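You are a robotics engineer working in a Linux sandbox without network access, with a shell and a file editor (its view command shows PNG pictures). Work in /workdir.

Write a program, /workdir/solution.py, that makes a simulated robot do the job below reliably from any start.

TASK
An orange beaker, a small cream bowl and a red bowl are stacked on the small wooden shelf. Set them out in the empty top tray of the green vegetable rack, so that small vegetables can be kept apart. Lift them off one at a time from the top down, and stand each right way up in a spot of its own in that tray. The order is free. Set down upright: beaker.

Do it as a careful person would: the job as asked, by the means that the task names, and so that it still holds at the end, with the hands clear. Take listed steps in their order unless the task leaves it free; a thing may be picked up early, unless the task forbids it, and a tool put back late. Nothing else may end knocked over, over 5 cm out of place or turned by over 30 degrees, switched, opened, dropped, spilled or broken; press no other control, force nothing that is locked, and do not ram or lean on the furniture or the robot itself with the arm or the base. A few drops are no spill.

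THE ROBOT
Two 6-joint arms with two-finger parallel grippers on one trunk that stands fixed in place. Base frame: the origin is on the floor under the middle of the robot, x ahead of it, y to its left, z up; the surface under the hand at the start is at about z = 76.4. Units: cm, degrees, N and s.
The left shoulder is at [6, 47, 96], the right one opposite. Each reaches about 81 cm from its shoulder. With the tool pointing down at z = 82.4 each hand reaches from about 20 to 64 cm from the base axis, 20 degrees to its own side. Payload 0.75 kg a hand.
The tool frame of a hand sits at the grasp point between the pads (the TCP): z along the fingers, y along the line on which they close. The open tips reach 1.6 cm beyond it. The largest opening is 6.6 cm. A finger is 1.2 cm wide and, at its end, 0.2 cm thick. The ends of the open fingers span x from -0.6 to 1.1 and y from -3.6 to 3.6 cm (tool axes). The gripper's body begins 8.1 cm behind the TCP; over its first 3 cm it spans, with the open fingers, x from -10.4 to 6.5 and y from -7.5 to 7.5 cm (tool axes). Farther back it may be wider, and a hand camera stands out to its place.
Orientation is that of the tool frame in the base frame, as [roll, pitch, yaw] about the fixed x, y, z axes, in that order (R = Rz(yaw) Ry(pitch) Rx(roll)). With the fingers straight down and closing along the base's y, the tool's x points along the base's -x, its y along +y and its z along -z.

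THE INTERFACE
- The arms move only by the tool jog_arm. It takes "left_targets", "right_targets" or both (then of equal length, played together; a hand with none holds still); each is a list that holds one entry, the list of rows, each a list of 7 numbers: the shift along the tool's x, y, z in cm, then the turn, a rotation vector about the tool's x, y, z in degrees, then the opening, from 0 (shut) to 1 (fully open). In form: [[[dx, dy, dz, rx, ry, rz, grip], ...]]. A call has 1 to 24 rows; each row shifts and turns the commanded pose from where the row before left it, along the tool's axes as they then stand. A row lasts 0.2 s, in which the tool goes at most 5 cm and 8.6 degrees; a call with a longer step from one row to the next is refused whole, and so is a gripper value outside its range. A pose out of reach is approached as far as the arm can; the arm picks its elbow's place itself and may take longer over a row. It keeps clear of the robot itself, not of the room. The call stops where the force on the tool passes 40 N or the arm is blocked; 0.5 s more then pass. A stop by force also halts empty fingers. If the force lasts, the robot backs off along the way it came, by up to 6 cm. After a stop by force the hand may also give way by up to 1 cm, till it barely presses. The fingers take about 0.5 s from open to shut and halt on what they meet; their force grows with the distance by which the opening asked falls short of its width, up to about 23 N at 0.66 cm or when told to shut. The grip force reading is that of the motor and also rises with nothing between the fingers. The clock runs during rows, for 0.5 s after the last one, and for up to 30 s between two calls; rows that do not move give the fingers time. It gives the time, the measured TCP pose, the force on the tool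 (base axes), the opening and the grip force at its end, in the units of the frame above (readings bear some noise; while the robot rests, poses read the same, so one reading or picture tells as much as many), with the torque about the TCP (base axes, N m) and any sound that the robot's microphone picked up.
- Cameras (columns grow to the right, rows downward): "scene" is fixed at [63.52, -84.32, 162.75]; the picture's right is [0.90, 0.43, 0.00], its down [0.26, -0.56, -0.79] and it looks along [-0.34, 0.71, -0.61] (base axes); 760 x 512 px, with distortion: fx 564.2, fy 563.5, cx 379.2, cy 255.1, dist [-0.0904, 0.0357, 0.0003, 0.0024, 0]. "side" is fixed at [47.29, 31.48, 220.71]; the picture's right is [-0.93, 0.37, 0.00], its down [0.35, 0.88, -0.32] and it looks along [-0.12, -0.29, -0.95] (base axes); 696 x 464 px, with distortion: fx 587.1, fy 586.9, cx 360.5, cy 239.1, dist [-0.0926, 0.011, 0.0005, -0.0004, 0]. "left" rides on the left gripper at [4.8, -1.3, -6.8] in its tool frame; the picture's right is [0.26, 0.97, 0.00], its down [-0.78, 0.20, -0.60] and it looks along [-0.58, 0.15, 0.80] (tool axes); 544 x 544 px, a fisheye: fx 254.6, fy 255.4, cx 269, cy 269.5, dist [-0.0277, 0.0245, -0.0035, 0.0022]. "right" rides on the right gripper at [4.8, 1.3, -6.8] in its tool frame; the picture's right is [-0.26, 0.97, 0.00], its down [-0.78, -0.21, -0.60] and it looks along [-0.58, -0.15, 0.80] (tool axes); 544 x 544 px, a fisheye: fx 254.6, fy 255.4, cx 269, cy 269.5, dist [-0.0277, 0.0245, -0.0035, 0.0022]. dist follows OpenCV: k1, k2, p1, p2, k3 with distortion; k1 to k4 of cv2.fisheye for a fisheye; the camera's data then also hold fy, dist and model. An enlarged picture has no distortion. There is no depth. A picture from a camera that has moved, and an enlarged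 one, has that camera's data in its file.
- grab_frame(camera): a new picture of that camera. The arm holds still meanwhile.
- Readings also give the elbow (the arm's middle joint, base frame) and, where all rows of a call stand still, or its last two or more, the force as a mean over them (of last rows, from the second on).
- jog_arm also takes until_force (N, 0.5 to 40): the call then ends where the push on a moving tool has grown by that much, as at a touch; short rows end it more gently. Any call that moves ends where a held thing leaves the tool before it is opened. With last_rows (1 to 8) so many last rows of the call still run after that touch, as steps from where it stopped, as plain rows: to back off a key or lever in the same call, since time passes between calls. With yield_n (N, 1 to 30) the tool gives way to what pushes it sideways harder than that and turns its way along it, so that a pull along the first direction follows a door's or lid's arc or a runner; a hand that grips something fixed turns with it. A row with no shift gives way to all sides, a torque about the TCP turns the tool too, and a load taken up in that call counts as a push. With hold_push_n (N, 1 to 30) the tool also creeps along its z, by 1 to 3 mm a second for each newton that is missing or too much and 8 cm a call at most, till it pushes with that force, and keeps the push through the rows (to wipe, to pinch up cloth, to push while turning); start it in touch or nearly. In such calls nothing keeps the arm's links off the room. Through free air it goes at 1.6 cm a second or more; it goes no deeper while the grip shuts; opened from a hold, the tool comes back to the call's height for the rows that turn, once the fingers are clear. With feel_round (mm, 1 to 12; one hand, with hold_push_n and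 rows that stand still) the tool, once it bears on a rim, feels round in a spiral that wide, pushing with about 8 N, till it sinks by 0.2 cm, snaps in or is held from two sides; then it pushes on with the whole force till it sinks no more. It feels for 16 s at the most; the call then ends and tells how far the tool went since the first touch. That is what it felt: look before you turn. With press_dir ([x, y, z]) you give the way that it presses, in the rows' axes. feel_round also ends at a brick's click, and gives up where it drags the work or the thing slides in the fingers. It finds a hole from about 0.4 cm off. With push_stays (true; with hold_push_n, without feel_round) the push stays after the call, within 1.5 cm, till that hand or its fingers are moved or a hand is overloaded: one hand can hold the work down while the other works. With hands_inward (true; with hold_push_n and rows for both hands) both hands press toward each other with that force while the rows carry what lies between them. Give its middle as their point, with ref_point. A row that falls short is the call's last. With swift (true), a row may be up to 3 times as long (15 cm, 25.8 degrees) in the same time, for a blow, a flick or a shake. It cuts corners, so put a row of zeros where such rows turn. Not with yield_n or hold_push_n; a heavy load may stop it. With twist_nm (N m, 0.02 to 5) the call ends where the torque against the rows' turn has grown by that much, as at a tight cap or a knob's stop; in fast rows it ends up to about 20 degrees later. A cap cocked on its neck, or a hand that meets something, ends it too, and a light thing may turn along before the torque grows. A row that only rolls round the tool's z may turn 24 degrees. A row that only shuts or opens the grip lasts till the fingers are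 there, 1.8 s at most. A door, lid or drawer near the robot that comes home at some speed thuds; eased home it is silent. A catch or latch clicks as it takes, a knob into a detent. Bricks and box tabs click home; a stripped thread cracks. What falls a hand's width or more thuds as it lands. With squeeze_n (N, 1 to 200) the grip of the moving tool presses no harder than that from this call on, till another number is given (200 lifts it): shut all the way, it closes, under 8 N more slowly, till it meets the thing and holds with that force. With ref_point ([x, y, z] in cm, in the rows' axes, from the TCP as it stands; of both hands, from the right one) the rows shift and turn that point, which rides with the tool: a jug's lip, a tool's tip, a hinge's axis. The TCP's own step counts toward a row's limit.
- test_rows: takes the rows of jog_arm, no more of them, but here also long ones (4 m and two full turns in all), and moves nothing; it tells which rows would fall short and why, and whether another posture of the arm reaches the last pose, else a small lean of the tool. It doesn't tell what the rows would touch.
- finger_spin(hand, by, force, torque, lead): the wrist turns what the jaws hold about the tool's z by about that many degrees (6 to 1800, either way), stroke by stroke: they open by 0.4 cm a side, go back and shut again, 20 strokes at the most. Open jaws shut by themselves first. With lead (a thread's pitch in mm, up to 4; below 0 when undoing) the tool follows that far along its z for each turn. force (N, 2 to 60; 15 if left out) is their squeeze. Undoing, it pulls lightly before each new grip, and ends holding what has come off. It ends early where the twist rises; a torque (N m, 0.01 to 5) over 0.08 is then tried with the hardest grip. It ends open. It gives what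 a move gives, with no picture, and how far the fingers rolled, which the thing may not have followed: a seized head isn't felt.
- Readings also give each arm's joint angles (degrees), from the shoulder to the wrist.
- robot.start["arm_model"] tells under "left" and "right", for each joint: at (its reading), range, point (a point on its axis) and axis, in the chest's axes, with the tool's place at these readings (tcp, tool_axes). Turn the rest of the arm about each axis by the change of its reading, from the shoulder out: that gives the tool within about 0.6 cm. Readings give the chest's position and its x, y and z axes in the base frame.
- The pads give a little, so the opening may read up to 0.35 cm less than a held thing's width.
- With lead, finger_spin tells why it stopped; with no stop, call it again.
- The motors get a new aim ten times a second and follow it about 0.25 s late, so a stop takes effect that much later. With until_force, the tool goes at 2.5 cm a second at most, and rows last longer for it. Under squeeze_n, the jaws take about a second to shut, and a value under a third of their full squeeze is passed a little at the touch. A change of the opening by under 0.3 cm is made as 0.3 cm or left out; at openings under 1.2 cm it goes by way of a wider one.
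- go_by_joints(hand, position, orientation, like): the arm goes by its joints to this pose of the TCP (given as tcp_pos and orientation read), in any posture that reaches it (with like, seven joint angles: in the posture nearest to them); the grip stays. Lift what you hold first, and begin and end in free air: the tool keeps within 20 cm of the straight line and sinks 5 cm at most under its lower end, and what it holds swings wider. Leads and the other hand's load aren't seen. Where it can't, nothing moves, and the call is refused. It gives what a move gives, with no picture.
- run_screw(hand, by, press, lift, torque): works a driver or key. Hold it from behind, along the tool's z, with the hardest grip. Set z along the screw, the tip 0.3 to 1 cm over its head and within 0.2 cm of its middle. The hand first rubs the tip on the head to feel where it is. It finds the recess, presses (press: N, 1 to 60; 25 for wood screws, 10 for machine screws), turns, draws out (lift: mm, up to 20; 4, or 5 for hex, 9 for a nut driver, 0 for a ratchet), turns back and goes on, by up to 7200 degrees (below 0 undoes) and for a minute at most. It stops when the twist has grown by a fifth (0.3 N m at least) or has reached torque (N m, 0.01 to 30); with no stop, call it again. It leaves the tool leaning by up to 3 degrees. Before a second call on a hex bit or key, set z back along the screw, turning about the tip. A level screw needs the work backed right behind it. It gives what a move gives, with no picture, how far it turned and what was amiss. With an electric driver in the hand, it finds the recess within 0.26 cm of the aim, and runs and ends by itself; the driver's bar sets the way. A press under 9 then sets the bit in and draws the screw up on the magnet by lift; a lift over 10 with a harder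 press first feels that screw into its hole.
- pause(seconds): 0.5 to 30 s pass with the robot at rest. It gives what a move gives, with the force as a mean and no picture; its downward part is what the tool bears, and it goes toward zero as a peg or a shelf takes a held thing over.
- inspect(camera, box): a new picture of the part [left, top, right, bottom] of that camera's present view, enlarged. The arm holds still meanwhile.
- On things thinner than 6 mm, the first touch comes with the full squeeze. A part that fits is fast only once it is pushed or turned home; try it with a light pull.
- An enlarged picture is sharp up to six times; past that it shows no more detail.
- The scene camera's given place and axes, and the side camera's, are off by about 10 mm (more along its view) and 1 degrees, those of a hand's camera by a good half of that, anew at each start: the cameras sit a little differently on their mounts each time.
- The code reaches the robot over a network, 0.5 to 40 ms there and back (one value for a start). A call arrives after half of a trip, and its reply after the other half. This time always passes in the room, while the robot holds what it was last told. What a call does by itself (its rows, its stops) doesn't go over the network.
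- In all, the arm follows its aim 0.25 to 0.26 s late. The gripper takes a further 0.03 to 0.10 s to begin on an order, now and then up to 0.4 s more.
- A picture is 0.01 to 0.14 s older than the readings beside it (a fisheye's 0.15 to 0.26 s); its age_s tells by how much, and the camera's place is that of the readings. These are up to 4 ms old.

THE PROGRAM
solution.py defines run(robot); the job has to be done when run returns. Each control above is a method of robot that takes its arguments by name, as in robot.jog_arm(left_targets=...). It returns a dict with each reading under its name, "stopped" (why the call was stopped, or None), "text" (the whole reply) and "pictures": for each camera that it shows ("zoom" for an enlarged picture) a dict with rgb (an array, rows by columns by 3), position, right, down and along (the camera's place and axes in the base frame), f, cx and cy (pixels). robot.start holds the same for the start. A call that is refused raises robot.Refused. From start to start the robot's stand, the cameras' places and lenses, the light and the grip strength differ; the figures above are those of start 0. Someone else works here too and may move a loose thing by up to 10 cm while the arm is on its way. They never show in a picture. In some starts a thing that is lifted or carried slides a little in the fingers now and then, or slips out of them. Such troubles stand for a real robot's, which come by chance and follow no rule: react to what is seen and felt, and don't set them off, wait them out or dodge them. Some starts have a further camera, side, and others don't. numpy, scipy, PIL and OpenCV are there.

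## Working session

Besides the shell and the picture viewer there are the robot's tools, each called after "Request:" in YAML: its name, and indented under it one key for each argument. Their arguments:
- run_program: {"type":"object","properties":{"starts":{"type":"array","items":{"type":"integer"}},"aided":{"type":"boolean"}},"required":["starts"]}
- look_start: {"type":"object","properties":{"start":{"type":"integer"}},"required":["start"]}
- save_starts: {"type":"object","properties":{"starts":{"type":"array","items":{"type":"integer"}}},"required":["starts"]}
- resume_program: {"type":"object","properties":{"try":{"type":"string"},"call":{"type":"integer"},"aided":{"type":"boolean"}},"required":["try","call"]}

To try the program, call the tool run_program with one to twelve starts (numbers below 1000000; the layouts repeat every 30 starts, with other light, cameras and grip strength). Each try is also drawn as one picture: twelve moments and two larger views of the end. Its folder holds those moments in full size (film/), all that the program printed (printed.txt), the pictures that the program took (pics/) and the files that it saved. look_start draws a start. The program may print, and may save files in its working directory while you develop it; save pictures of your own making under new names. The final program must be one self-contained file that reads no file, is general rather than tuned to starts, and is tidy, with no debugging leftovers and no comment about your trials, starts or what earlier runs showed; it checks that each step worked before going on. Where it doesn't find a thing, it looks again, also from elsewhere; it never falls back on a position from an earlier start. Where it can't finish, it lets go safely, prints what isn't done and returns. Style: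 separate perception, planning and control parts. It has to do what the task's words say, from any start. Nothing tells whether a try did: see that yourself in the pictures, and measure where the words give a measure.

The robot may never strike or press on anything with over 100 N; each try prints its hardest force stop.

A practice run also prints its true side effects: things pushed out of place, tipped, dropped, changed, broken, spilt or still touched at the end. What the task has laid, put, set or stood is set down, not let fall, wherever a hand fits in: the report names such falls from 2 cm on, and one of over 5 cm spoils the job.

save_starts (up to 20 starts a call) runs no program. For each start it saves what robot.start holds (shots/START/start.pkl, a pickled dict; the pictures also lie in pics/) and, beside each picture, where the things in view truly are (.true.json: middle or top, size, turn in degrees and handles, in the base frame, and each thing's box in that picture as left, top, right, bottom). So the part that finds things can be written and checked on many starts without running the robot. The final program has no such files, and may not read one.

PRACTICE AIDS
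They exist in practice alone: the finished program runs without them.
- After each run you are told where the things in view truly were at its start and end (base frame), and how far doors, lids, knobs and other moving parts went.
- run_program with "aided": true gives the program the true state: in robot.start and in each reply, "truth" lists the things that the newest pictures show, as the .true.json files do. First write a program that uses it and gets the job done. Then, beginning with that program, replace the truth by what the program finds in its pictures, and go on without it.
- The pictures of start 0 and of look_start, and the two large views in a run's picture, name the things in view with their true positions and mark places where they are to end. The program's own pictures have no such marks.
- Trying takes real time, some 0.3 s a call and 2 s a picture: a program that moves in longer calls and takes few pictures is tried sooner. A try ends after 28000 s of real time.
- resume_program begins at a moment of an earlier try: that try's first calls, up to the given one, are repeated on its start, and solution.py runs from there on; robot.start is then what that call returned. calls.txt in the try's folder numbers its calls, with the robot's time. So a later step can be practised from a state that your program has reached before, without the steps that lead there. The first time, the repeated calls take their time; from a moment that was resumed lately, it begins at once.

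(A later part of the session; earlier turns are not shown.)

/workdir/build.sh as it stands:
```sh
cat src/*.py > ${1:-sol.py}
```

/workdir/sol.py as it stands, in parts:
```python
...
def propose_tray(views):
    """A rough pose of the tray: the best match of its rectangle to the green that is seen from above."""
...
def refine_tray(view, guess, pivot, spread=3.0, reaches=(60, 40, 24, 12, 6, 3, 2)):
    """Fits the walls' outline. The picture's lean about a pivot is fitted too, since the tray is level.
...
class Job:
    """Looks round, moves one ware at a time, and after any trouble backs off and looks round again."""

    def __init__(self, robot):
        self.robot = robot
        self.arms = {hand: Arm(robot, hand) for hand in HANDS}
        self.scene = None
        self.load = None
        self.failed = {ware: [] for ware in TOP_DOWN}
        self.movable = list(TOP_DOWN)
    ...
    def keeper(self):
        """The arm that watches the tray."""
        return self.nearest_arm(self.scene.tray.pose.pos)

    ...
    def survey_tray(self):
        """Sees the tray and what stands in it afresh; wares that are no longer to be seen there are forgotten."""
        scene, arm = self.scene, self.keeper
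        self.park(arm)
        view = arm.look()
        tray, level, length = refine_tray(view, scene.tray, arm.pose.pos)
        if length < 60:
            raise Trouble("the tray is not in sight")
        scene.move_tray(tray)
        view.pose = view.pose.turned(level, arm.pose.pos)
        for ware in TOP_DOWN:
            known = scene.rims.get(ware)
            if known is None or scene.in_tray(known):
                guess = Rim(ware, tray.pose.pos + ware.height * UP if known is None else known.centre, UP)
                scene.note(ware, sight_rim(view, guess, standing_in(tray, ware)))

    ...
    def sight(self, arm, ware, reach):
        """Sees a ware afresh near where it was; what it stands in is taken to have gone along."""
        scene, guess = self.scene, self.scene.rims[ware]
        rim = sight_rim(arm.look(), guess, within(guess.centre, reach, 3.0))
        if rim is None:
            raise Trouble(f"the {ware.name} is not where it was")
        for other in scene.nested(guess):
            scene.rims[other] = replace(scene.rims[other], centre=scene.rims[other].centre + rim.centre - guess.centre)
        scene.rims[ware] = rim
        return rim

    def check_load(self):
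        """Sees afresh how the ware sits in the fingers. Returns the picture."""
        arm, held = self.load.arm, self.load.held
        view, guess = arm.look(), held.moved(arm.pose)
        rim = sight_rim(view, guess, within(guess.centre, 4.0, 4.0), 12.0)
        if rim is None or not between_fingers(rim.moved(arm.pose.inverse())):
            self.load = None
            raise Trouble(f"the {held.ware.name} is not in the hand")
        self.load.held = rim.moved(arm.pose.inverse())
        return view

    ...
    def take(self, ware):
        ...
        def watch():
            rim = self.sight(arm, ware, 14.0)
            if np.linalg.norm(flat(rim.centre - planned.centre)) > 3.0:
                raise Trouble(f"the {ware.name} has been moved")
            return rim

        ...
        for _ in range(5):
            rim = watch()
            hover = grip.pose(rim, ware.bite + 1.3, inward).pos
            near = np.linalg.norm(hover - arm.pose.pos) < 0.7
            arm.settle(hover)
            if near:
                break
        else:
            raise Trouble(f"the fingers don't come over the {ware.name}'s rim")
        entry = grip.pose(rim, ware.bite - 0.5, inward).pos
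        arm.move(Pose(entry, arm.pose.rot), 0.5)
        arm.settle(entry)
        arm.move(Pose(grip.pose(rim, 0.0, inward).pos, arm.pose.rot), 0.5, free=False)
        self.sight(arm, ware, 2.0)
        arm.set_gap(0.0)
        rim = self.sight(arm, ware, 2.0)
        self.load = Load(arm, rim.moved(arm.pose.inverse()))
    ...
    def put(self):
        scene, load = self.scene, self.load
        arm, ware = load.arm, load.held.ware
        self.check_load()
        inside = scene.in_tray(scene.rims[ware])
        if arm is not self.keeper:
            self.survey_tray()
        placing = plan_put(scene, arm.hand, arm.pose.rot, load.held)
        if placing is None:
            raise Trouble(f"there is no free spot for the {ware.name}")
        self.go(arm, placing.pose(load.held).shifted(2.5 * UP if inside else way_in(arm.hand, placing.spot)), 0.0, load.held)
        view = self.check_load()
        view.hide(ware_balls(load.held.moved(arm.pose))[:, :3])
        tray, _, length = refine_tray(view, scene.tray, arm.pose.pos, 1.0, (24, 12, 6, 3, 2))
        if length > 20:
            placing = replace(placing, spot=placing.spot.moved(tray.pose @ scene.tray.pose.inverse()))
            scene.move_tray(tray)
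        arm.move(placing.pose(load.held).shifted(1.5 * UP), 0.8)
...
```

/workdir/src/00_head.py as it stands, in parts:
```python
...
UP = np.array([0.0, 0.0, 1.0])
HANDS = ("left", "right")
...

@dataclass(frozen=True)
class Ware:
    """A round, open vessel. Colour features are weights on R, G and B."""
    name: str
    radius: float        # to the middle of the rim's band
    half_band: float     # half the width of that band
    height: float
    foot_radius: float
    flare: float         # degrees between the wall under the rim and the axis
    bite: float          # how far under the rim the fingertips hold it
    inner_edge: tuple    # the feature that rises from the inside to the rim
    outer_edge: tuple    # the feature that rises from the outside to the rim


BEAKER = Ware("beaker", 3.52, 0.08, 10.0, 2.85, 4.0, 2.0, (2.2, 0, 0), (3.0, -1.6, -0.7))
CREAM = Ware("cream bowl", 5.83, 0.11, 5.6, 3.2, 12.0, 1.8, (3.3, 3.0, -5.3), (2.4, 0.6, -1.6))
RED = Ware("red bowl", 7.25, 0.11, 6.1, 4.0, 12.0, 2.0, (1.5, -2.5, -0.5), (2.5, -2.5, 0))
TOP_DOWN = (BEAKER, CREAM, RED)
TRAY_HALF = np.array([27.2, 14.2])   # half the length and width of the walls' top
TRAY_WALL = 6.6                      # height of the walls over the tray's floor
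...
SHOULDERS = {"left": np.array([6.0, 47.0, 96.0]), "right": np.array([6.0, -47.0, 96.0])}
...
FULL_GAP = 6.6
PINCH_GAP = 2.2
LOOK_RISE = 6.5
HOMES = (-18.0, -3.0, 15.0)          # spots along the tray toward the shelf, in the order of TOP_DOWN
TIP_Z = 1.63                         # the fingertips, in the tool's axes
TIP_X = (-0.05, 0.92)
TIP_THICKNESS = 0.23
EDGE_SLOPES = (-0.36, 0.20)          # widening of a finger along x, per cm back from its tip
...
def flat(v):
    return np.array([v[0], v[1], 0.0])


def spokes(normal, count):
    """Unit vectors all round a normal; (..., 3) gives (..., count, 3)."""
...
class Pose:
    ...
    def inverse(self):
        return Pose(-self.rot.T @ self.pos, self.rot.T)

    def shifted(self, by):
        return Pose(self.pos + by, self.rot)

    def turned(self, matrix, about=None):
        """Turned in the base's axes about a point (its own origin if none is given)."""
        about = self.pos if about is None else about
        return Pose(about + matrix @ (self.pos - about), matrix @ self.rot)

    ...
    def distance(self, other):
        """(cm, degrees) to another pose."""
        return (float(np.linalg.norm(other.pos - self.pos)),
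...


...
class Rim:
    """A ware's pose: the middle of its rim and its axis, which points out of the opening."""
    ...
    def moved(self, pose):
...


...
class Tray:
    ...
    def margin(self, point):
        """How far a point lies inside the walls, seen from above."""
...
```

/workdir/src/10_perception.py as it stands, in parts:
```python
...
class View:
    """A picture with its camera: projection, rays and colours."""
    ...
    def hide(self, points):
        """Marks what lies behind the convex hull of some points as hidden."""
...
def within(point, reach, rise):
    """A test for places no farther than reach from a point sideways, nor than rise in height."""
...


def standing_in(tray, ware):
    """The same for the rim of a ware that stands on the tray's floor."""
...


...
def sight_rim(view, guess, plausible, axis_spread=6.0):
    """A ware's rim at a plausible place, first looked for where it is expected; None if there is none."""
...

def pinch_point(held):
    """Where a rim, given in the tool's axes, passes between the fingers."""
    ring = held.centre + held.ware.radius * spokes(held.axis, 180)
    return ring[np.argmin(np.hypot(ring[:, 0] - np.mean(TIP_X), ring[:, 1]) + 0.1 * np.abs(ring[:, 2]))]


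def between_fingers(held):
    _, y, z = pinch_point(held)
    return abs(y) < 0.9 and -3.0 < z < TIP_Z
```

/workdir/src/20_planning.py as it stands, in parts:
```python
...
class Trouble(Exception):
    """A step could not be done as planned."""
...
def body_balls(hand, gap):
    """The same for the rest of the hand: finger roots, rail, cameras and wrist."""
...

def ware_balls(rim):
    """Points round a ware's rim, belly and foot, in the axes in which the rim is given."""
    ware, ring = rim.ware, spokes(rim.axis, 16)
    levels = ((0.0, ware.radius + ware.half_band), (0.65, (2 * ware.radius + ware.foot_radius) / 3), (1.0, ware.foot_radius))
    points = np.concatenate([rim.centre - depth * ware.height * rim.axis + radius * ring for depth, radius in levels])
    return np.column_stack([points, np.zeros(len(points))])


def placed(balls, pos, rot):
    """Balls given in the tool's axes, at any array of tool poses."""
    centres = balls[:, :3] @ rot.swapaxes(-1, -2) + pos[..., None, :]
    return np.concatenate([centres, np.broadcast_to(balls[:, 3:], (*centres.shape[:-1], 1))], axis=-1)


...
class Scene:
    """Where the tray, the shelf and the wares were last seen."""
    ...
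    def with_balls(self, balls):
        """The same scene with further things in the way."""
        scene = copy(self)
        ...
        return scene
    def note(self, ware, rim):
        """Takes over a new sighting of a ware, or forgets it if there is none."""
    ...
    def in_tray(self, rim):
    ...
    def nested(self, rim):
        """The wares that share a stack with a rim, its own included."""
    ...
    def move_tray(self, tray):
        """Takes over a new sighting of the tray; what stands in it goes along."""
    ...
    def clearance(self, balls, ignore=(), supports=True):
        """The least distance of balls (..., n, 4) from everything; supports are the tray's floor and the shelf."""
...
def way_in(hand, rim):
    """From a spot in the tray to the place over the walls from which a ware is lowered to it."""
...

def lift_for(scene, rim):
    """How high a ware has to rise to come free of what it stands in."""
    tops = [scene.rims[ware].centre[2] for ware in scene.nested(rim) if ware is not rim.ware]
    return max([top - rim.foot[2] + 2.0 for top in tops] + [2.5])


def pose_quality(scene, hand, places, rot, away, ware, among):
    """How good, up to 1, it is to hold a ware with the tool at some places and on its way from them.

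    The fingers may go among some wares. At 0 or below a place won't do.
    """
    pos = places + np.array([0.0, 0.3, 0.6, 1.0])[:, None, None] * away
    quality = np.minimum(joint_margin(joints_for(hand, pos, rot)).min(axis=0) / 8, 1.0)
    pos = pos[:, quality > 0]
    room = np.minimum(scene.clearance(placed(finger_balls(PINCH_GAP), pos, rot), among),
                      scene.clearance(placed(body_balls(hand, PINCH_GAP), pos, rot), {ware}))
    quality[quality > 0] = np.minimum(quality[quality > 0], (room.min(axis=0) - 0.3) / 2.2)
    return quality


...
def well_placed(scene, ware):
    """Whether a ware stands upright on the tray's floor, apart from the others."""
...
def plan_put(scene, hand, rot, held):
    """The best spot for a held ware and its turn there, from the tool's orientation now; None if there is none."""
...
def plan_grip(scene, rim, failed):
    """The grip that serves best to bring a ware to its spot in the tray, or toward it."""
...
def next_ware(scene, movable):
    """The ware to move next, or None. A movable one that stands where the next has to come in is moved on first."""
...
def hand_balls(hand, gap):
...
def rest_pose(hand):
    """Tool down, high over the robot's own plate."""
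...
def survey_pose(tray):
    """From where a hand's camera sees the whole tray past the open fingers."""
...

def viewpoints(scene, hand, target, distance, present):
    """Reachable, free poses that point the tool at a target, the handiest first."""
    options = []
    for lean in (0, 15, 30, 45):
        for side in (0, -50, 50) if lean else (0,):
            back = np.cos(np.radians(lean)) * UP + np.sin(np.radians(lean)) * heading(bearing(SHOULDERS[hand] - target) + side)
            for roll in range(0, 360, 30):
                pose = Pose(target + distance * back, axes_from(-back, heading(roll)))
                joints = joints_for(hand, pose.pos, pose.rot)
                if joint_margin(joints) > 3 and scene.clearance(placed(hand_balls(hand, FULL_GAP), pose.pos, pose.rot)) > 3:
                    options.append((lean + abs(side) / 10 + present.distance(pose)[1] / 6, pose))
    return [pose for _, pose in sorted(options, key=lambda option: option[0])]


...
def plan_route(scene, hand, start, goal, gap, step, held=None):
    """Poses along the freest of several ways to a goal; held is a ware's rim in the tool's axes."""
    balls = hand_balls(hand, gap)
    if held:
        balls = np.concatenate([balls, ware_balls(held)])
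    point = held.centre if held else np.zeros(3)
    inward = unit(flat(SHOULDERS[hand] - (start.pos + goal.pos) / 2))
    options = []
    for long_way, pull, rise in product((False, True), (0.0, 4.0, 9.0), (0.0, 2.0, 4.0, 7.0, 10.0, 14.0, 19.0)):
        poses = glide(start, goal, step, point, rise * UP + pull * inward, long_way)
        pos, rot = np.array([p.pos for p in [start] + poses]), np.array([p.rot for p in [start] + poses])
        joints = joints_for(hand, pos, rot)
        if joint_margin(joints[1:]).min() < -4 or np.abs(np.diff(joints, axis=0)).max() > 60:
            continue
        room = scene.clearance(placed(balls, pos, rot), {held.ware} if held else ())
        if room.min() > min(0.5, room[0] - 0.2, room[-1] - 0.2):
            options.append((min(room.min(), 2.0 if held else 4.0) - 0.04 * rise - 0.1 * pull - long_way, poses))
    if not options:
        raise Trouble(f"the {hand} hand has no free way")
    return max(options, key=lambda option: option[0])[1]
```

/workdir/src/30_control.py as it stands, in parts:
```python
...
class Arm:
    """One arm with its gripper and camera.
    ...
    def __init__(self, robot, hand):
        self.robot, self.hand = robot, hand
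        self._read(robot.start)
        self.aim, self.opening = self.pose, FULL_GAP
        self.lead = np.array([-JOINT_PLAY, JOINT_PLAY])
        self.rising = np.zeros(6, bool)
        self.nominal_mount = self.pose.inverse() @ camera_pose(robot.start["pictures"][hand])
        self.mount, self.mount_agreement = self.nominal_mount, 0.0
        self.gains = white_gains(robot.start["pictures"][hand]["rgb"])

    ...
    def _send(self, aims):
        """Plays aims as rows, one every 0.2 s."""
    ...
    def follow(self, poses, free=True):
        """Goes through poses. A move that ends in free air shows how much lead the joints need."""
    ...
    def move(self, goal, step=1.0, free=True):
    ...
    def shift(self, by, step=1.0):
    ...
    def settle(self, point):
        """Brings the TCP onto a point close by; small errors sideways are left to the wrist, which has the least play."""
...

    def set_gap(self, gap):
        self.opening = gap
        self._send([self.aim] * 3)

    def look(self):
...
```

View /workdir/v/a.png

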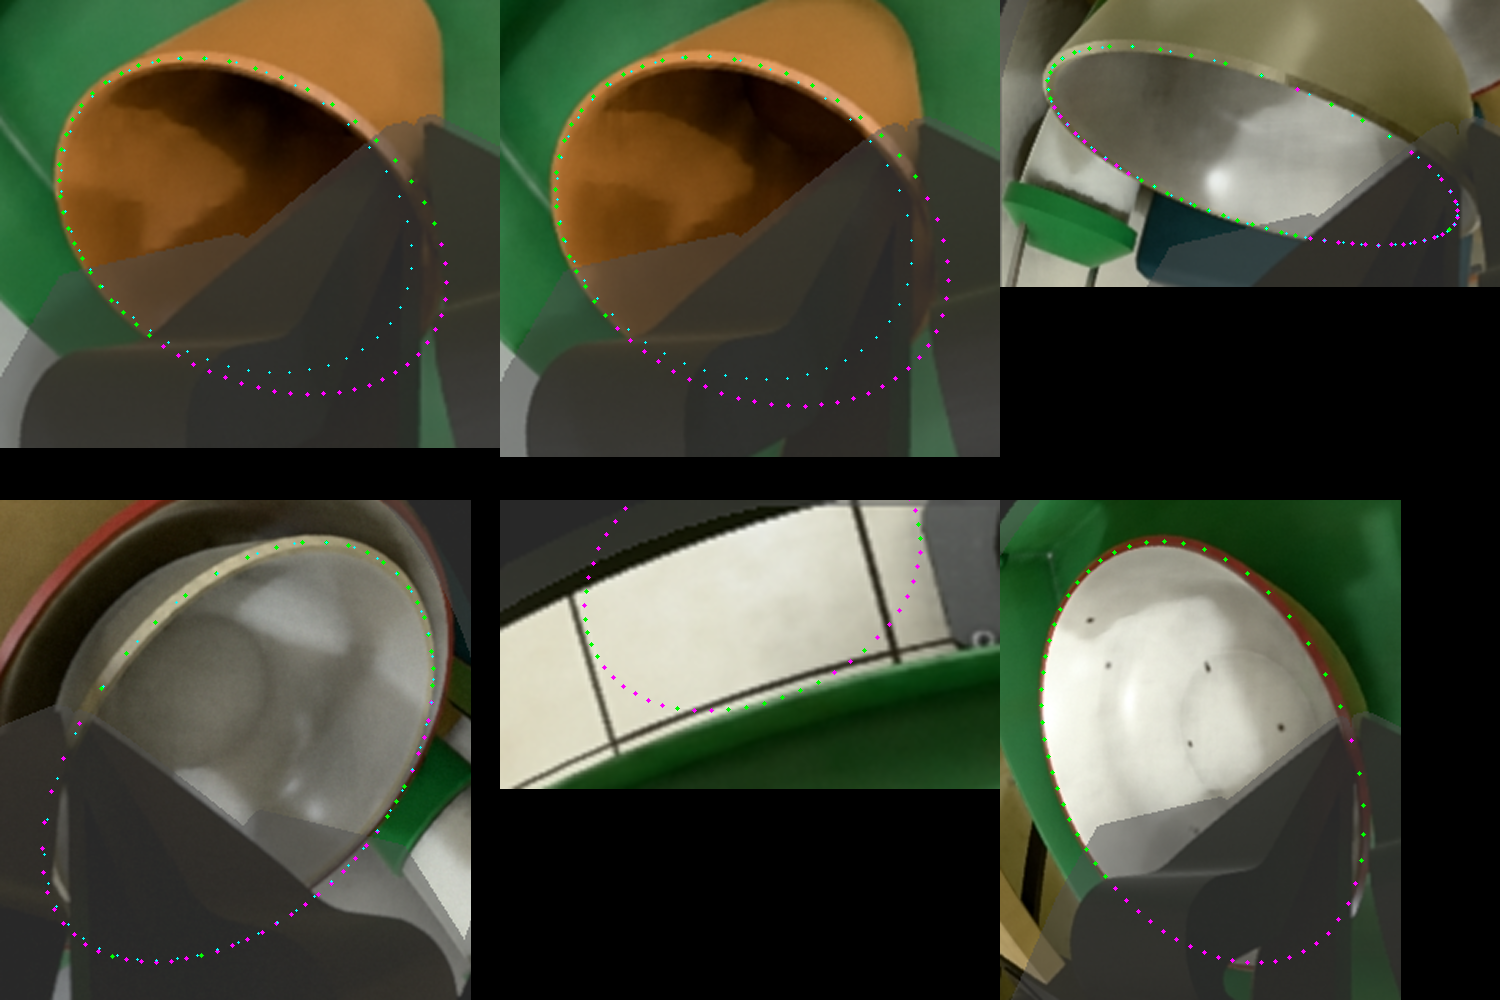

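```bash
cd /workdir && python3 - <<'EOF'
s=open('src/30_control.py').read()
s=s.replace('''    def set_gap(self, gap):''','''    def touch_down(self, highest, lowest):
        """Lowers the hand till it no longer follows. Returns whether that came between two heights of the TCP."""
        stalled = 0
        while self.pose.pos[2] > lowest and stalled < (2 if self.pose.pos[2] < highest else 6):
            before = self.pose.pos[2]
            self._send([self.aim.shifted(-0.35 * UP)])
            stalled = stalled + 1 if before - self.pose.pos[2] < 0.12 else 0
        self._send([self.aim.shifted(0.3 * stalled * UP)])
        return lowest < self.pose.pos[2] < highest

    def set_gap(self, gap):''')
open('src/30_control.py','w').write(s)
s=open('src/10_perception.py').read()
s=s.replace('''def pinch_point(held):''','''def sight_stack(view, wares, foot):
    """The rims of some wares, from the top down, near the foot of a stack. Those under a ware may be hidden by it."""
    rims = []
    for ware in wares:
        expected = foot + ware.stack_height * UP
        rim = sight_rim(view, Rim(ware, expected, UP), within(expected, 25.0, 6.0))
        if rim:
            view.hide(ware_points(rim))
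            rims.append(rim)
        elif rims:
            rims.append(Rim(ware, rims[-1].centre + (ware.stack_height - rims[-1].ware.stack_height) * UP, UP))
    return rims


def pinch_point(held):''')
open('src/10_perception.py','w').write(s)
s=open('src/00_head.py').read()
s=s.replace('''    height: float
    foot_radius''','''    height: float
    stack_height: float  # of its rim over the shelf, as it stands in the stack
    foot_radius''').replace('0.08, 10.0, 2.85','0.08, 10.0, 11.4, 2.85').replace('0.11, 5.6, 3.2','0.11, 5.6, 6.2, 3.2').replace('0.11, 6.1, 4.0','0.11, 6.1, 6.1, 4.0')
s=s.replace('''@dataclass(frozen=True)
class Tray:''','''def ware_points(rim):
    """Points round a ware's rim, belly and foot, in the axes in which the rim is given."""
    ware, ring = rim.ware, spokes(rim.axis, 16)
    levels = ((0.0, ware.radius + ware.half_band), (0.65, (2 * ware.radius + ware.foot_radius) / 3), (1.0, ware.foot_radius))
    return np.concatenate([rim.centre - depth * ware.height * rim.axis + radius * ring for depth, radius in levels])


@dataclass(frozen=True)
class Tray:''')
open('src/00_head.py','w').write(s)
s=open('src/20_planning.py').read()
a=s.index('def ware_balls');b=s.index('def placed')
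s=s[:a]+s[b:]
s=s.replace("np.concatenate([balls, ware_balls(held)])","np.concatenate([balls, np.pad(ware_points(held), ((0, 0), (0, 1)))])")
s=s.replace('''def viewpoints(scene, hand, target, distance, present):
    """Reachable, free poses that point the tool at a target, the handiest first."""''','''def shelf_guesses(tray):
    """Where the foot of the stack may be: off either end of the rack, the one nearer the robot first."""
    ends = [tray.pose.pos + side * (TRAY_HALF[0] + 15) * tray.pose.rot[:, 0] + [-3.0, 0.0, 10.0] for side in (1, -1)]
    return sorted(ends, key=lambda end: abs(end[1]))


def viewpoints(scene, hand, target, distance, present):
    """A few unlike poses, reachable and free, that point the tool at a target; the handiest first."""''')
s=s.replace('''    return [pose for _, pose in sorted(options, key=lambda option: option[0])]
''','''    chosen = []
    for _, pose in sorted(options, key=lambda option: option[0]):
        if all(pose.distance(other)[1] > 50 for other in chosen):
            chosen.append(pose)
    return chosen[:3]
''')
open('src/20_planning.py','w').write(s)
EOF
cat > src/40_job.py <<'EOF'

# ======================================================================================
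# The job
# ======================================================================================

@dataclass
class Load:
    """A ware in a hand: its rim in the tool's axes, and the tool's pose as it was taken."""
    arm: Arm
    held: Rim
    origin: Pose


class Job:
    """Looks round, moves one ware at a time, and after any trouble backs off and looks round again."""

    def __init__(self, robot):
        self.robot = robot
        self.arms = {hand: Arm(robot, hand) for hand in HANDS}
        self.scene = None
        self.load = None
        self.failed = {ware: [] for ware in TOP_DOWN}
        self.movable = list(TOP_DOWN)

    # ---- Getting about

    def other(self, arm):
        return next(other for other in self.arms.values() if other is not arm)

    def nearest_arm(self, point):
        return self.arms[min(HANDS, key=lambda hand: np.linalg.norm(SHOULDERS[hand] - point))]

    @property
    def keeper(self):
        """The arm that watches the tray."""
        return self.nearest_arm(self.scene.tray.pose.pos)

    def go(self, arm, goal, gap, held=None):
        other = self.other(arm)
        scene = self.scene.with_balls(placed(body_balls(other.hand, other.gap), other.pose.pos, other.pose.rot))
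        route = plan_route(scene, arm.hand, arm.pose, goal, max(arm.gap, gap), 2.0 if held else 3.0, held)
        arm.opening = gap
        arm.follow(route)

    def park(self, arm):
        goal = survey_pose(self.scene.tray) if arm is self.keeper else rest_pose(arm.hand)
        if arm.pose.distance(goal)[0] > 3 or arm.opening < FULL_GAP:
            self.go(arm, goal, FULL_GAP)

    def back_off(self, arm):
        """Brings an empty hand up out of whatever it is among."""
        if self.scene.clearance(placed(hand_balls(arm.hand, FULL_GAP), arm.pose.pos, arm.pose.rot)) < 2.0:
            arm.set_gap(max(arm.opening, TIGHT_GAP))
            arm.shift(6.0 * UP)

    # ---- Looking round

    def fixed_view(self):
        return View(self.robot.grab_frame(camera="scene")["pictures"]["scene"])

    def find_tray(self):
        tray = propose_tray([arm.look() for arm in self.arms.values()])
        if tray is None:
            for arm in self.arms.values():
                arm.move(rest_pose(arm.hand), 3.0)
            tray = propose_tray([self.fixed_view()] + [arm.look() for arm in self.arms.values()])
        if tray is None:
            raise Trouble("the tray is not in sight")
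        self.scene = Scene(tray)

    def survey_tray(self):
        """Sees the tray and what stands in it afresh; wares that are no longer to be seen there are forgotten."""
        scene, arm = self.scene, self.keeper
        self.park(arm)
        view = arm.look()
        tray, level, length = refine_tray(view, scene.tray, arm.pose.pos)
        if length < 60:
            scene.move_tray(propose_tray([view, self.fixed_view()]) or scene.tray)
            raise Trouble("the tray is not where it was expected")
        scene.move_tray(tray)
        view.pose = view.pose.turned(level, arm.pose.pos)
        for ware in TOP_DOWN:
            known = scene.rims.get(ware)
            if (known is None or scene.in_tray(known)) and not (self.load and self.load.held.ware is ware):
                guess = Rim(ware, tray.pose.pos + ware.height * UP if known is None else known.centre, UP)
                scene.note(ware, sight_rim(view, guess, standing_in(tray, ware)))

    def unseen(self):
        return [ware for ware in TOP_DOWN if ware not in self.scene.rims]

    def search_shelf(self, foot):
        """Looks for the unseen wares round the foot of the stack, from one viewpoint after another."""
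        scene, arm = self.scene, self.nearest_arm(foot)
        scene.stack_foot = foot
        for pose in viewpoints(scene, arm.hand, foot + 10 * UP, 15.0, arm.pose):
            if not self.unseen():
                break
            self.go(arm, pose, FULL_GAP)
            for rim in sight_stack(arm.look(), self.unseen(), foot):
                scene.note(rim.ware, rim)

    def look_round(self):
        """Finds everything afresh."""
        if self.scene is None:
            self.find_tray()
        scene = self.scene
        if scene.stack_foot is not None:
            for arm in self.arms.values():
                self.back_off(arm)
            self.park(self.other(self.keeper))
        self.park(self.keeper)
        scene.rims = {ware: rim for ware, rim in scene.rims.items() if scene.in_tray(rim)}
        self.survey_tray()
        if scene.stack_foot is not None:
            self.search_shelf(scene.stack_foot)
        else:
            for foot in shelf_guesses(scene.tray):
                self.search_shelf(foot)
                if RED in scene.rims:
                    scene.stack_foot = scene.rims[RED].centre - RED.height * UP
                    break
            else:
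                scene.stack_foot = None
                raise Trouble("the stack is not in sight")

    def sight(self, arm, ware, reach):
        """Sees a ware afresh near where it was; what it stands in is taken to have gone along."""
        scene, guess = self.scene, self.scene.rims[ware]
        rim = sight_rim(arm.look(), guess, within(guess.centre, reach, 3.0))
        if rim is None:
            raise Trouble(f"the {ware.name} is not where it was")
        for other in scene.nested(guess):
            scene.rims[other] = replace(scene.rims[other], centre=scene.rims[other].centre + rim.centre - guess.centre)
        scene.rims[ware] = rim
        return rim

    def check_load(self):
        """Sees and feels afresh how the ware sits in the fingers. Returns the picture."""
        arm, held = self.load.arm, self.load.held
        view, guess = arm.look(), held.moved(arm.pose)
        rim = sight_rim(view, guess, within(guess.centre, 4.0, 4.0), 12.0)
        if rim and between_fingers(rim.moved(arm.pose.inverse())):
            self.load.held = rim.moved(arm.pose.inverse())
        elif arm.gap < EMPTY_GAP:
            self.load = None
            raise Trouble(f"the {held.ware.name} is not in the hand")
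        return view

    # ---- Taking and putting

    def take(self, ware):
        scene = self.scene
        planned = replace(scene.rims[ware], axis=UP)
        grip = plan_grip(scene, planned, self.failed[ware])
        arm = self.arms[grip.hand]
        gap, inward = (TIGHT_GAP, 0.2) if ware is CREAM and RED in scene.nested(planned) else (PINCH_GAP, 0.0)

        def watch():
            rim = self.sight(arm, ware, 14.0)
            if np.linalg.norm(flat(rim.centre - planned.centre)) > 3.0:
                self.failed[ware].pop()
                raise Trouble(f"the {ware.name} has been moved")
            return rim

        self.park(self.other(arm))
        self.failed[ware].append(grip)
        self.go(arm, grip.pose(planned).shifted(LOOK_RISE * UP), gap)
        arm.move(grip.pose(watch(), ware.bite + 1.3, inward))
        for _ in range(5):
            rim = watch()
            hover = grip.pose(rim, ware.bite + 1.3, inward).pos
            near = np.linalg.norm(hover - arm.pose.pos) < 0.7
            arm.settle(hover)
            if near:
                break
        else:
            raise Trouble(f"the fingers don't come over the {ware.name}'s rim")
        entry = grip.pose(rim, ware.bite - 0.5, inward).pos
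        arm.move(Pose(entry, arm.pose.rot), 0.5)
        arm.settle(entry)
        arm.move(Pose(grip.pose(rim, 0.0, inward).pos, arm.pose.rot), 0.5, free=False)
        held = self.sight(arm, ware, 2.0).moved(arm.pose.inverse())
        if not between_fingers(held, gap):
            raise Trouble(f"the {ware.name}'s rim is not between the fingers")
        arm.set_gap(0.0)
        self.load = Load(arm, held, arm.pose)
        self.check_load()
        self.failed[ware].pop()

    def lift(self):
        """Raises the load straight up till it is free of what it stood on or in."""
        arm, rim = self.load.arm, self.load.held.moved(self.load.arm.pose)
        rise = lift_for(self.scene, rim)
        if rise > 0.5:
            arm.shift(rise * UP, 0.7)
        self.check_load()

    def put(self):
        scene, load = self.scene, self.load
        arm, ware = load.arm, load.held.ware
        self.lift()
        if arm is not self.keeper:
            self.survey_tray()
        placing = plan_put(scene, arm.hand, arm.pose.rot, load.held)
        if placing is None:
            raise Trouble(f"there is no free spot for the {ware.name}")
        low = load.held.moved(arm.pose).foot[2] < scene.tray.floor + TRAY_WALL
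        self.go(arm, placing.pose(load.held).shifted(FREE_RISE * UP if low else way_in(arm.hand, placing.spot)), 0.0, load.held)
        view = self.check_load()
        view.hide(ware_points(load.held.moved(arm.pose)))
        tray, _, length = refine_tray(view, scene.tray, arm.pose.pos, 1.0, (24, 12, 6, 3, 2))
        if length > 20:
            placing = replace(placing, spot=placing.spot.moved(tray.pose @ scene.tray.pose.inverse()))
            scene.move_tray(tray)
        arm.move(placing.pose(load.held).shifted(FREE_RISE * UP), 0.8)
        self.check_load()
        goal = placing.pose(load.held)
        arm.move(goal.shifted(1.8 * UP), 0.5, free=False)
        if not arm.touch_down(goal.pos[2] + 1.4, goal.pos[2] - 2.5):
            raise Trouble(f"the {ware.name} does not meet the tray's floor")
        if arm is self.keeper and ware in self.movable:
            self.movable.remove(ware)
        self.let_go()

    def let_go(self):
        """Opens the fingers and draws them up off a ware that stands."""
        self.check_load()
        arm, rim = self.load.arm, self.load.held.moved(self.load.arm.pose)
        self.scene.rims[rim.ware], self.load = rim, None
        arm.set_gap(PINCH_GAP)
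        rim = self.sight(arm, rim.ware, 3.0)
        aside = pinch_point(rim.moved(arm.pose.inverse()))[1] * arm.pose.rot[:, 1]
        arm.shift(flat(aside) + (rim.ware.bite + 2.5) * UP, 0.7)
        self.sight(arm, rim.ware, 3.0)

    # ---- The whole

    def work(self):
        """Goes on from wherever the job stands. Returns whether a last look shows it done."""
        if self.load:
            self.put()
        self.look_round()
        ware = next_ware(self.scene, self.movable)
        if ware is None:
            return True
        for _ in range(2 * len(TOP_DOWN)):
            self.take(ware)
            self.put()
            ware = next_ware(self.scene, self.movable)
            if ware is None:
                break
        return False

    def run(self):
        for _ in range(ROUNDS):
            try:
                if self.work():
                    break
            except (Trouble, self.robot.Refused) as trouble:
                print(f"Trouble: {trouble}")
        undone = [ware.name for ware in TOP_DOWN if not (self.scene and well_placed(self.scene, ware))]
        print(f"Not done: {', '.join(undone)} not standing in the tray." if undone else "Done.")


def run(robot):
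    Job(robot).run()
EOF
python3 - <<'EOF'
s=open('/workdir/src/00_head.py').read()
s=s.replace('PINCH_GAP = 2.2\n','PINCH_GAP = 2.2\nTIGHT_GAP = 1.35\nEMPTY_GAP = 0.12\nFREE_RISE = 3.0\nROUNDS = 8\n')
open('/workdir/src/00_head.py','w').write(s)
s=open('/workdir/src/10_perception.py').read()
s=s.replace('''def between_fingers(held):
    _, y, z = pinch_point(held)
    return abs(y) < 0.9 and''','''def between_fingers(held, gap=0.0):
    _, y, z = pinch_point(held)
    return abs(y) < max(0.9, gap / 2 + 0.3) and''')
open('/workdir/src/10_perception.py','w').write(s)
s=open('/workdir/src/20_planning.py').read()
a=s.index('def lift_for');b=s.index('def pose_quality')
s=s[:a]+'''def lift_for(scene, rim):
    """How far a ware has to rise to come free of what it stands on or in."""
    under = [scene.rims[ware].centre[2] + 2.0 for ware in scene.nested(rim) if ware is not rim.ware]
    ground = scene.tray.floor if scene.tray.margin(rim.centre) > 0 else scene.stack_foot[2]
    return max(under + [ground + FREE_RISE]) - rim.foot[2]


'''+s[b:]
open('/workdir/src/20_planning.py','w').write(s)
EOF
cd /workdir && sh build.sh && python3 -c "import sol"
```

```text
(no output)
```

Request:
run_program:
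  starts: [0,4,8]
  aided: true

```text
start 0: the program ran to its end; ended at 263 s after 247 calls; force stops 0; side effects: none; picture: runs/012_start0/film.png
truly, at the start (base frame, cm): beaker middle [39.0, 13.0, 92.9], turned -90.0 degrees; top vegetable tray top [42.0, -31.0, 76.4], turned -90.0 degrees; enamel bowl middle [39.0, 13.0, 90.0], turned -90.0 degrees; enamel bowl middle [39.0, 13.0, 89.5], turned -90.0 degrees; orange lantern button middle [37.6, 36.0, 104.9], slid to -0.0 (shut 0.0, open 0.3); meter key enter middle [53.6, 22.5, 125.4], slid to -0.0 (shut 0.0, open 0.3); rechargeable lantern middle [42.0, 36.0, 111.8], turned -90.0 degrees; meter key nine middle [53.6, 22.5, 129.1], slid to -0.0 (shut 0.0, open 0.3); meter key zero middle [53.6, 26.0, 125.4], slid to -0.0 (shut 0.0, open 0.3); kitchen light switch middle [57.8, 10.0, 130.0], turned to 50.0 degrees (shut 0.0, open 50.0); green lantern button middle [50.1, 20.5, 89.5], slid to -0.0 (shut 0.0, open 0.3); rechargeable lantern middle [54.5, 20.5, 96.4], turned -90.0 degrees; meter key eight middle [53.6, 26.0, 129.1], slid to -0.0 (shut 0.0, open 0.3); meter key six middle [53.6, 22.5, 132.8], slid to -0.0 (shut 0.0, open 0.3); meter key clear middle [53.6, 29.5, 125.4], slid to -0.0 (shut 0.0, open 0.3); meter key five middle [53.6, 26.0, 132.8], slid to -0.0 (shut 0.0, open 0.3)
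truly, at the end (base frame, cm): beaker middle [42.7, -49.8, 81.4], turned -160.0 degrees; top vegetable tray top [42.0, -31.0, 76.4], turned -90.0 degrees; enamel bowl middle [42.9, -32.8, 79.2], turned -87.0 degrees; enamel bowl middle [43.9, -15.2, 79.4], turned -129.0 degrees; orange lantern button middle [37.6, 36.0, 104.9], slid to -0.0 (shut 0.0, open 0.3); rechargeable lantern middle [42.0, 36.0, 111.8], turned -90.0 degrees; meter key enter middle [53.6, 22.5, 125.4], slid to -0.0 (shut 0.0, open 0.3); rechargeable lantern middle [54.5, 20.5, 96.4], turned -90.0 degrees; green lantern button middle [50.1, 20.5, 89.5], slid to -0.0 (shut 0.0, open 0.3); meter key zero middle [53.6, 26.0, 125.4], slid to -0.0 (shut 0.0, open 0.3); meter key nine middle [53.6, 22.5, 129.1], slid to -0.0 (shut 0.0, open 0.3); meter key clear middle [53.6, 29.5, 125.4], slid to -0.0 (shut 0.0, open 0.3); meter key eight middle [53.6, 26.0, 129.1], slid to -0.0 (shut 0.0, open 0.3); kitchen light switch middle [57.8, 10.0, 130.0], turned to 50.0 degrees (shut 0.0, open 50.0); meter key six middle [53.6, 22.5, 132.8], slid to -0.0 (shut 0.0, open 0.3); meter key seven middle [53.6, 29.5, 129.1], slid to -0.0 (shut 0.0, open 0.3)
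truly, parts that move: orange lantern button slides from 0 (shut) to 3 (open) mm: -0 at the start, -0 to -0 on the way, -0 at the end; meter key enter slides from 0 (shut) to 3 (open) mm: -0 at the start, -0 to -0 on the way, -0 at the end; meter key nine slides from 0 (shut) to 3 (open) mm: -0 at the start, -0 to -0 on the way, -0 at the end; meter key zero slides from 0 (shut) to 3 (open) mm: -0 at the start, -0 to -0 on the way, -0 at the end; kitchen light switch turns from 0 (shut) to 50 (open) degrees: 50 at the start, 50 to 50 on the way, 50 at the end; green lantern button slides from 0 (shut) to 3 (open) mm: -0 at the start, -0 to -0 on the way, -0 at the end; meter key eight slides from 0 (shut) to 3 (open) mm: -0 at the start, -0 to -0 on the way, -0 at the end; meter key six slides from 0 (shut) to 3 (open) mm: -0 at the start, -0 to -0 on the way, -0 at the end
Trouble: the beaker has been moved
Trouble: the red bowl does not meet the tray's floor
Trouble: the red bowl does not meet the tray's floor
Trouble: the red bowl does not meet the tray's floor
Not done: red bowl not standing in the tray.

start 4: the program ran to its end; ended at 194 s after 176 calls; force stops 0; side effects: none; picture: runs/012_start4/film.png
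truly, at the start (base frame, cm): beaker middle [39.0, 23.0, 92.9], turned -90.0 degrees; top vegetable tray top [42.0, -21.0, 76.4], turned -90.0 degrees; enamel bowl middle [39.0, 23.0, 90.0], turned -90.0 degrees; enamel bowl middle [39.0, 23.0, 89.5], turned -90.0 degrees; kitchen light switch middle [57.8, 20.0, 130.0], turned to 50.0 degrees (shut 0.0, open 50.0); meter key enter middle [53.6, 32.5, 125.4], slid to -0.0 (shut 0.0, open 0.3); meter key nine middle [53.6, 32.5, 129.1], slid to -0.0 (shut 0.0, open 0.3); meter key zero middle [53.6, 36.0, 125.4], slid to -0.0 (shut 0.0, open 0.3); rechargeable lantern middle [54.5, 30.5, 96.4], turned -90.0 degrees; rechargeable lantern middle [42.0, 46.0, 111.8], turned -90.0 degrees; meter key six middle [53.6, 32.5, 132.8], slid to -0.0 (shut 0.0, open 0.3); meter key three middle [53.6, 32.5, 136.5], slid to -0.0 (shut 0.0, open 0.3); galley light switch middle [57.8, 20.0, 142.0], turned to 50.0 degrees (shut 0.0, open 50.0); meter key two middle [53.6, 36.0, 136.5], slid to -0.0 (shut 0.0, open 0.3)
truly, at the end (base frame, cm): beaker middle [42.7, -38.5, 81.4], turned -126.0 degrees; top vegetable tray top [42.0, -21.0, 76.4], turned -90.0 degrees; enamel bowl middle [43.1, -22.9, 79.2], turned -115.0 degrees; enamel bowl middle [42.1, -5.7, 79.4], turned -117.0 degrees; rechargeable lantern middle [42.0, 46.0, 111.8], turned -90.0 degrees; meter key enter middle [53.6, 32.5, 125.4], slid to -0.0 (shut 0.0, open 0.3); meter key nine middle [53.6, 32.5, 129.1], slid to -0.0 (shut 0.0, open 0.3); meter key six middle [53.6, 32.5, 132.8], slid to -0.0 (shut 0.0, open 0.3); meter key three middle [53.6, 32.5, 136.5], slid to -0.0 (shut 0.0, open 0.3); meter key two middle [53.6, 36.0, 136.5], slid to -0.0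 (shut 0.0, open 0.3); kitchen light switch middle [57.8, 20.0, 130.0], turned to 50.0 degrees (shut 0.0, open 50.0); rechargeable lantern middle [54.5, 30.5, 96.4], turned -90.0 degrees
truly, parts that move: kitchen light switch turns from 0 (shut) to 50 (open) degrees: 50 at the start, 50 to 50 on the way, 50 at the end; meter key enter slides from 0 (shut) to 3 (open) mm: -0 at the start, -0 to -0 on the way, -0 at the end; meter key nine slides from 0 (shut) to 3 (open) mm: -0 at the start, -0 to -0 on the way, -0 at the end; meter key zero slides from 0 (shut) to 3 (open) mm: -0 at the start, -0 to -0 on the way, -0 at the end; meter key six slides from 0 (shut) to 3 (open) mm: -0 at the start, -0 to -0 on the way, -0 at the end; meter key three slides from 0 (shut) to 3 (open) mm: -0 at the start, -0 to -0 on the way, -0 at the end; galley light switch turns from 0 (shut) to 50 (open) degrees: 50 at the start, 50 to 50 on the way, 50 at the end; meter key two slides from 0 (shut) to 3 (open) mm: -0 at the start, -0 to -0 on the way, -0 at the end
Done.

start 8: the program ran to its end; ended at 193 s after 173 calls; force stops 0; side effects: none; picture: runs/012_start8/film.png
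truly, at the start (base frame, cm): beaker middle [39.0, 18.0, 92.9], turned -90.0 degrees; top vegetable tray top [42.0, -26.0, 76.4], turned -90.0 degrees; enamel bowl middle [39.0, 18.0, 90.0], turned -90.0 degrees; enamel bowl middle [39.0, 18.0, 89.5], turned -90.0 degrees; kitchen light switch middle [57.8, 15.0, 130.0], turned to 50.0 degrees (shut 0.0, open 50.0); meter key enter middle [53.6, 27.5, 125.4], slid to -0.0 (shut 0.0, open 0.3); meter key nine middle [53.6, 27.5, 129.1], slid to -0.0 (shut 0.0, open 0.3); orange lantern button middle [37.6, 41.0, 104.9], slid to -0.0 (shut 0.0, open 0.3); meter key zero middle [53.6, 31.0, 125.4], slid to -0.0 (shut 0.0, open 0.3); rechargeable lantern middle [42.0, 41.0, 111.8], turned -90.0 degrees; green lantern button middle [50.1, 25.5, 89.5], slid to -0.0 (shut 0.0, open 0.3); rechargeable lantern middle [54.5, 25.5, 96.4], turned -90.0 degrees; meter key six middle [53.6, 27.5, 132.8], slid to -0.0 (shut 0.0, open 0.3); meter key eight middle [53.6, 31.0, 129.1], slid to -0.0 (shut 0.0, open 0.3); meter key clear middle [53.6, 34.5, 125.4], slid to -0.0 (shut 0.0, open 0.3); meter key five middle [53.6, 31.0, 132.8], slid to -0.0 (shut 0.0, open 0.3)
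truly, at the end (base frame, cm): beaker middle [43.1, -42.6, 81.4], turned -138.0 degrees; top vegetable tray top [42.0, -26.0, 76.4], turned -90.0 degrees; enamel bowl middle [43.1, -25.8, 79.2], turned 167.0 degrees; enamel bowl middle [41.7, -9.7, 79.4], turned -133.0 degrees; orange lantern button middle [37.6, 41.0, 104.9], slid to -0.0 (shut 0.0, open 0.3); rechargeable lantern middle [42.0, 41.0, 111.8], turned -90.0 degrees; meter key enter middle [53.6, 27.5, 125.4], slid to -0.0 (shut 0.0, open 0.3); meter key zero middle [53.6, 31.0, 125.4], slid to -0.0 (shut 0.0, open 0.3); meter key clear middle [53.6, 34.5, 125.4], slid to -0.0 (shut 0.0, open 0.3); meter key nine middle [53.6, 27.5, 129.1], slid to -0.0 (shut 0.0, open 0.3); meter key eight middle [53.6, 31.0, 129.1], slid to -0.0 (shut 0.0, open 0.3); meter key seven middle [53.6, 34.5, 129.1], slid to -0.0 (shut 0.0, open 0.3); meter key six middle [53.6, 27.5, 132.8], slid to -0.0 (shut 0.0, open 0.3); meter key five middle [53.6, 31.0, 132.8], slid to -0.0 (shut 0.0, open 0.3); meter key four middle [53.6, 34.5, 132.8], slid to -0.0 (shut 0.0, open 0.3); meter key three middle [53.6, 27.5, 136.5], slid to -0.0 (shut 0.0, open 0.3)
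truly, parts that move: kitchen light switch turns from 0 (shut) to 50 (open) degrees: 50 at the start, 50 to 50 on the way, 50 at the end; meter key enter slides from 0 (shut) to 3 (open) mm: -0 at the start, -0 to -0 on the way, -0 at the end; meter key nine slides from 0 (shut) to 3 (open) mm: -0 at the start, -0 to -0 on the way, -0 at the end; orange lantern button slides from 0 (shut) to 3 (open) mm: -0 at the start, -0 to -0 on the way, -0 at the end; meter key zero slides from 0 (shut) to 3 (open) mm: -0 at the start, -0 to -0 on the way, -0 at the end; green lantern button slides from 0 (shut) to 3 (open) mm: -0 at the start, -0 to -0 on the way, -0 at the end; meter key six slides from 0 (shut) to 3 (open) mm: -0 at the start, -0 to -0 on the way, -0 at the end; meter key eight slides from 0 (shut) to 3 (open) mm: -0 at the start, -0 to -0 on the way, -0 at the end
Done.
```

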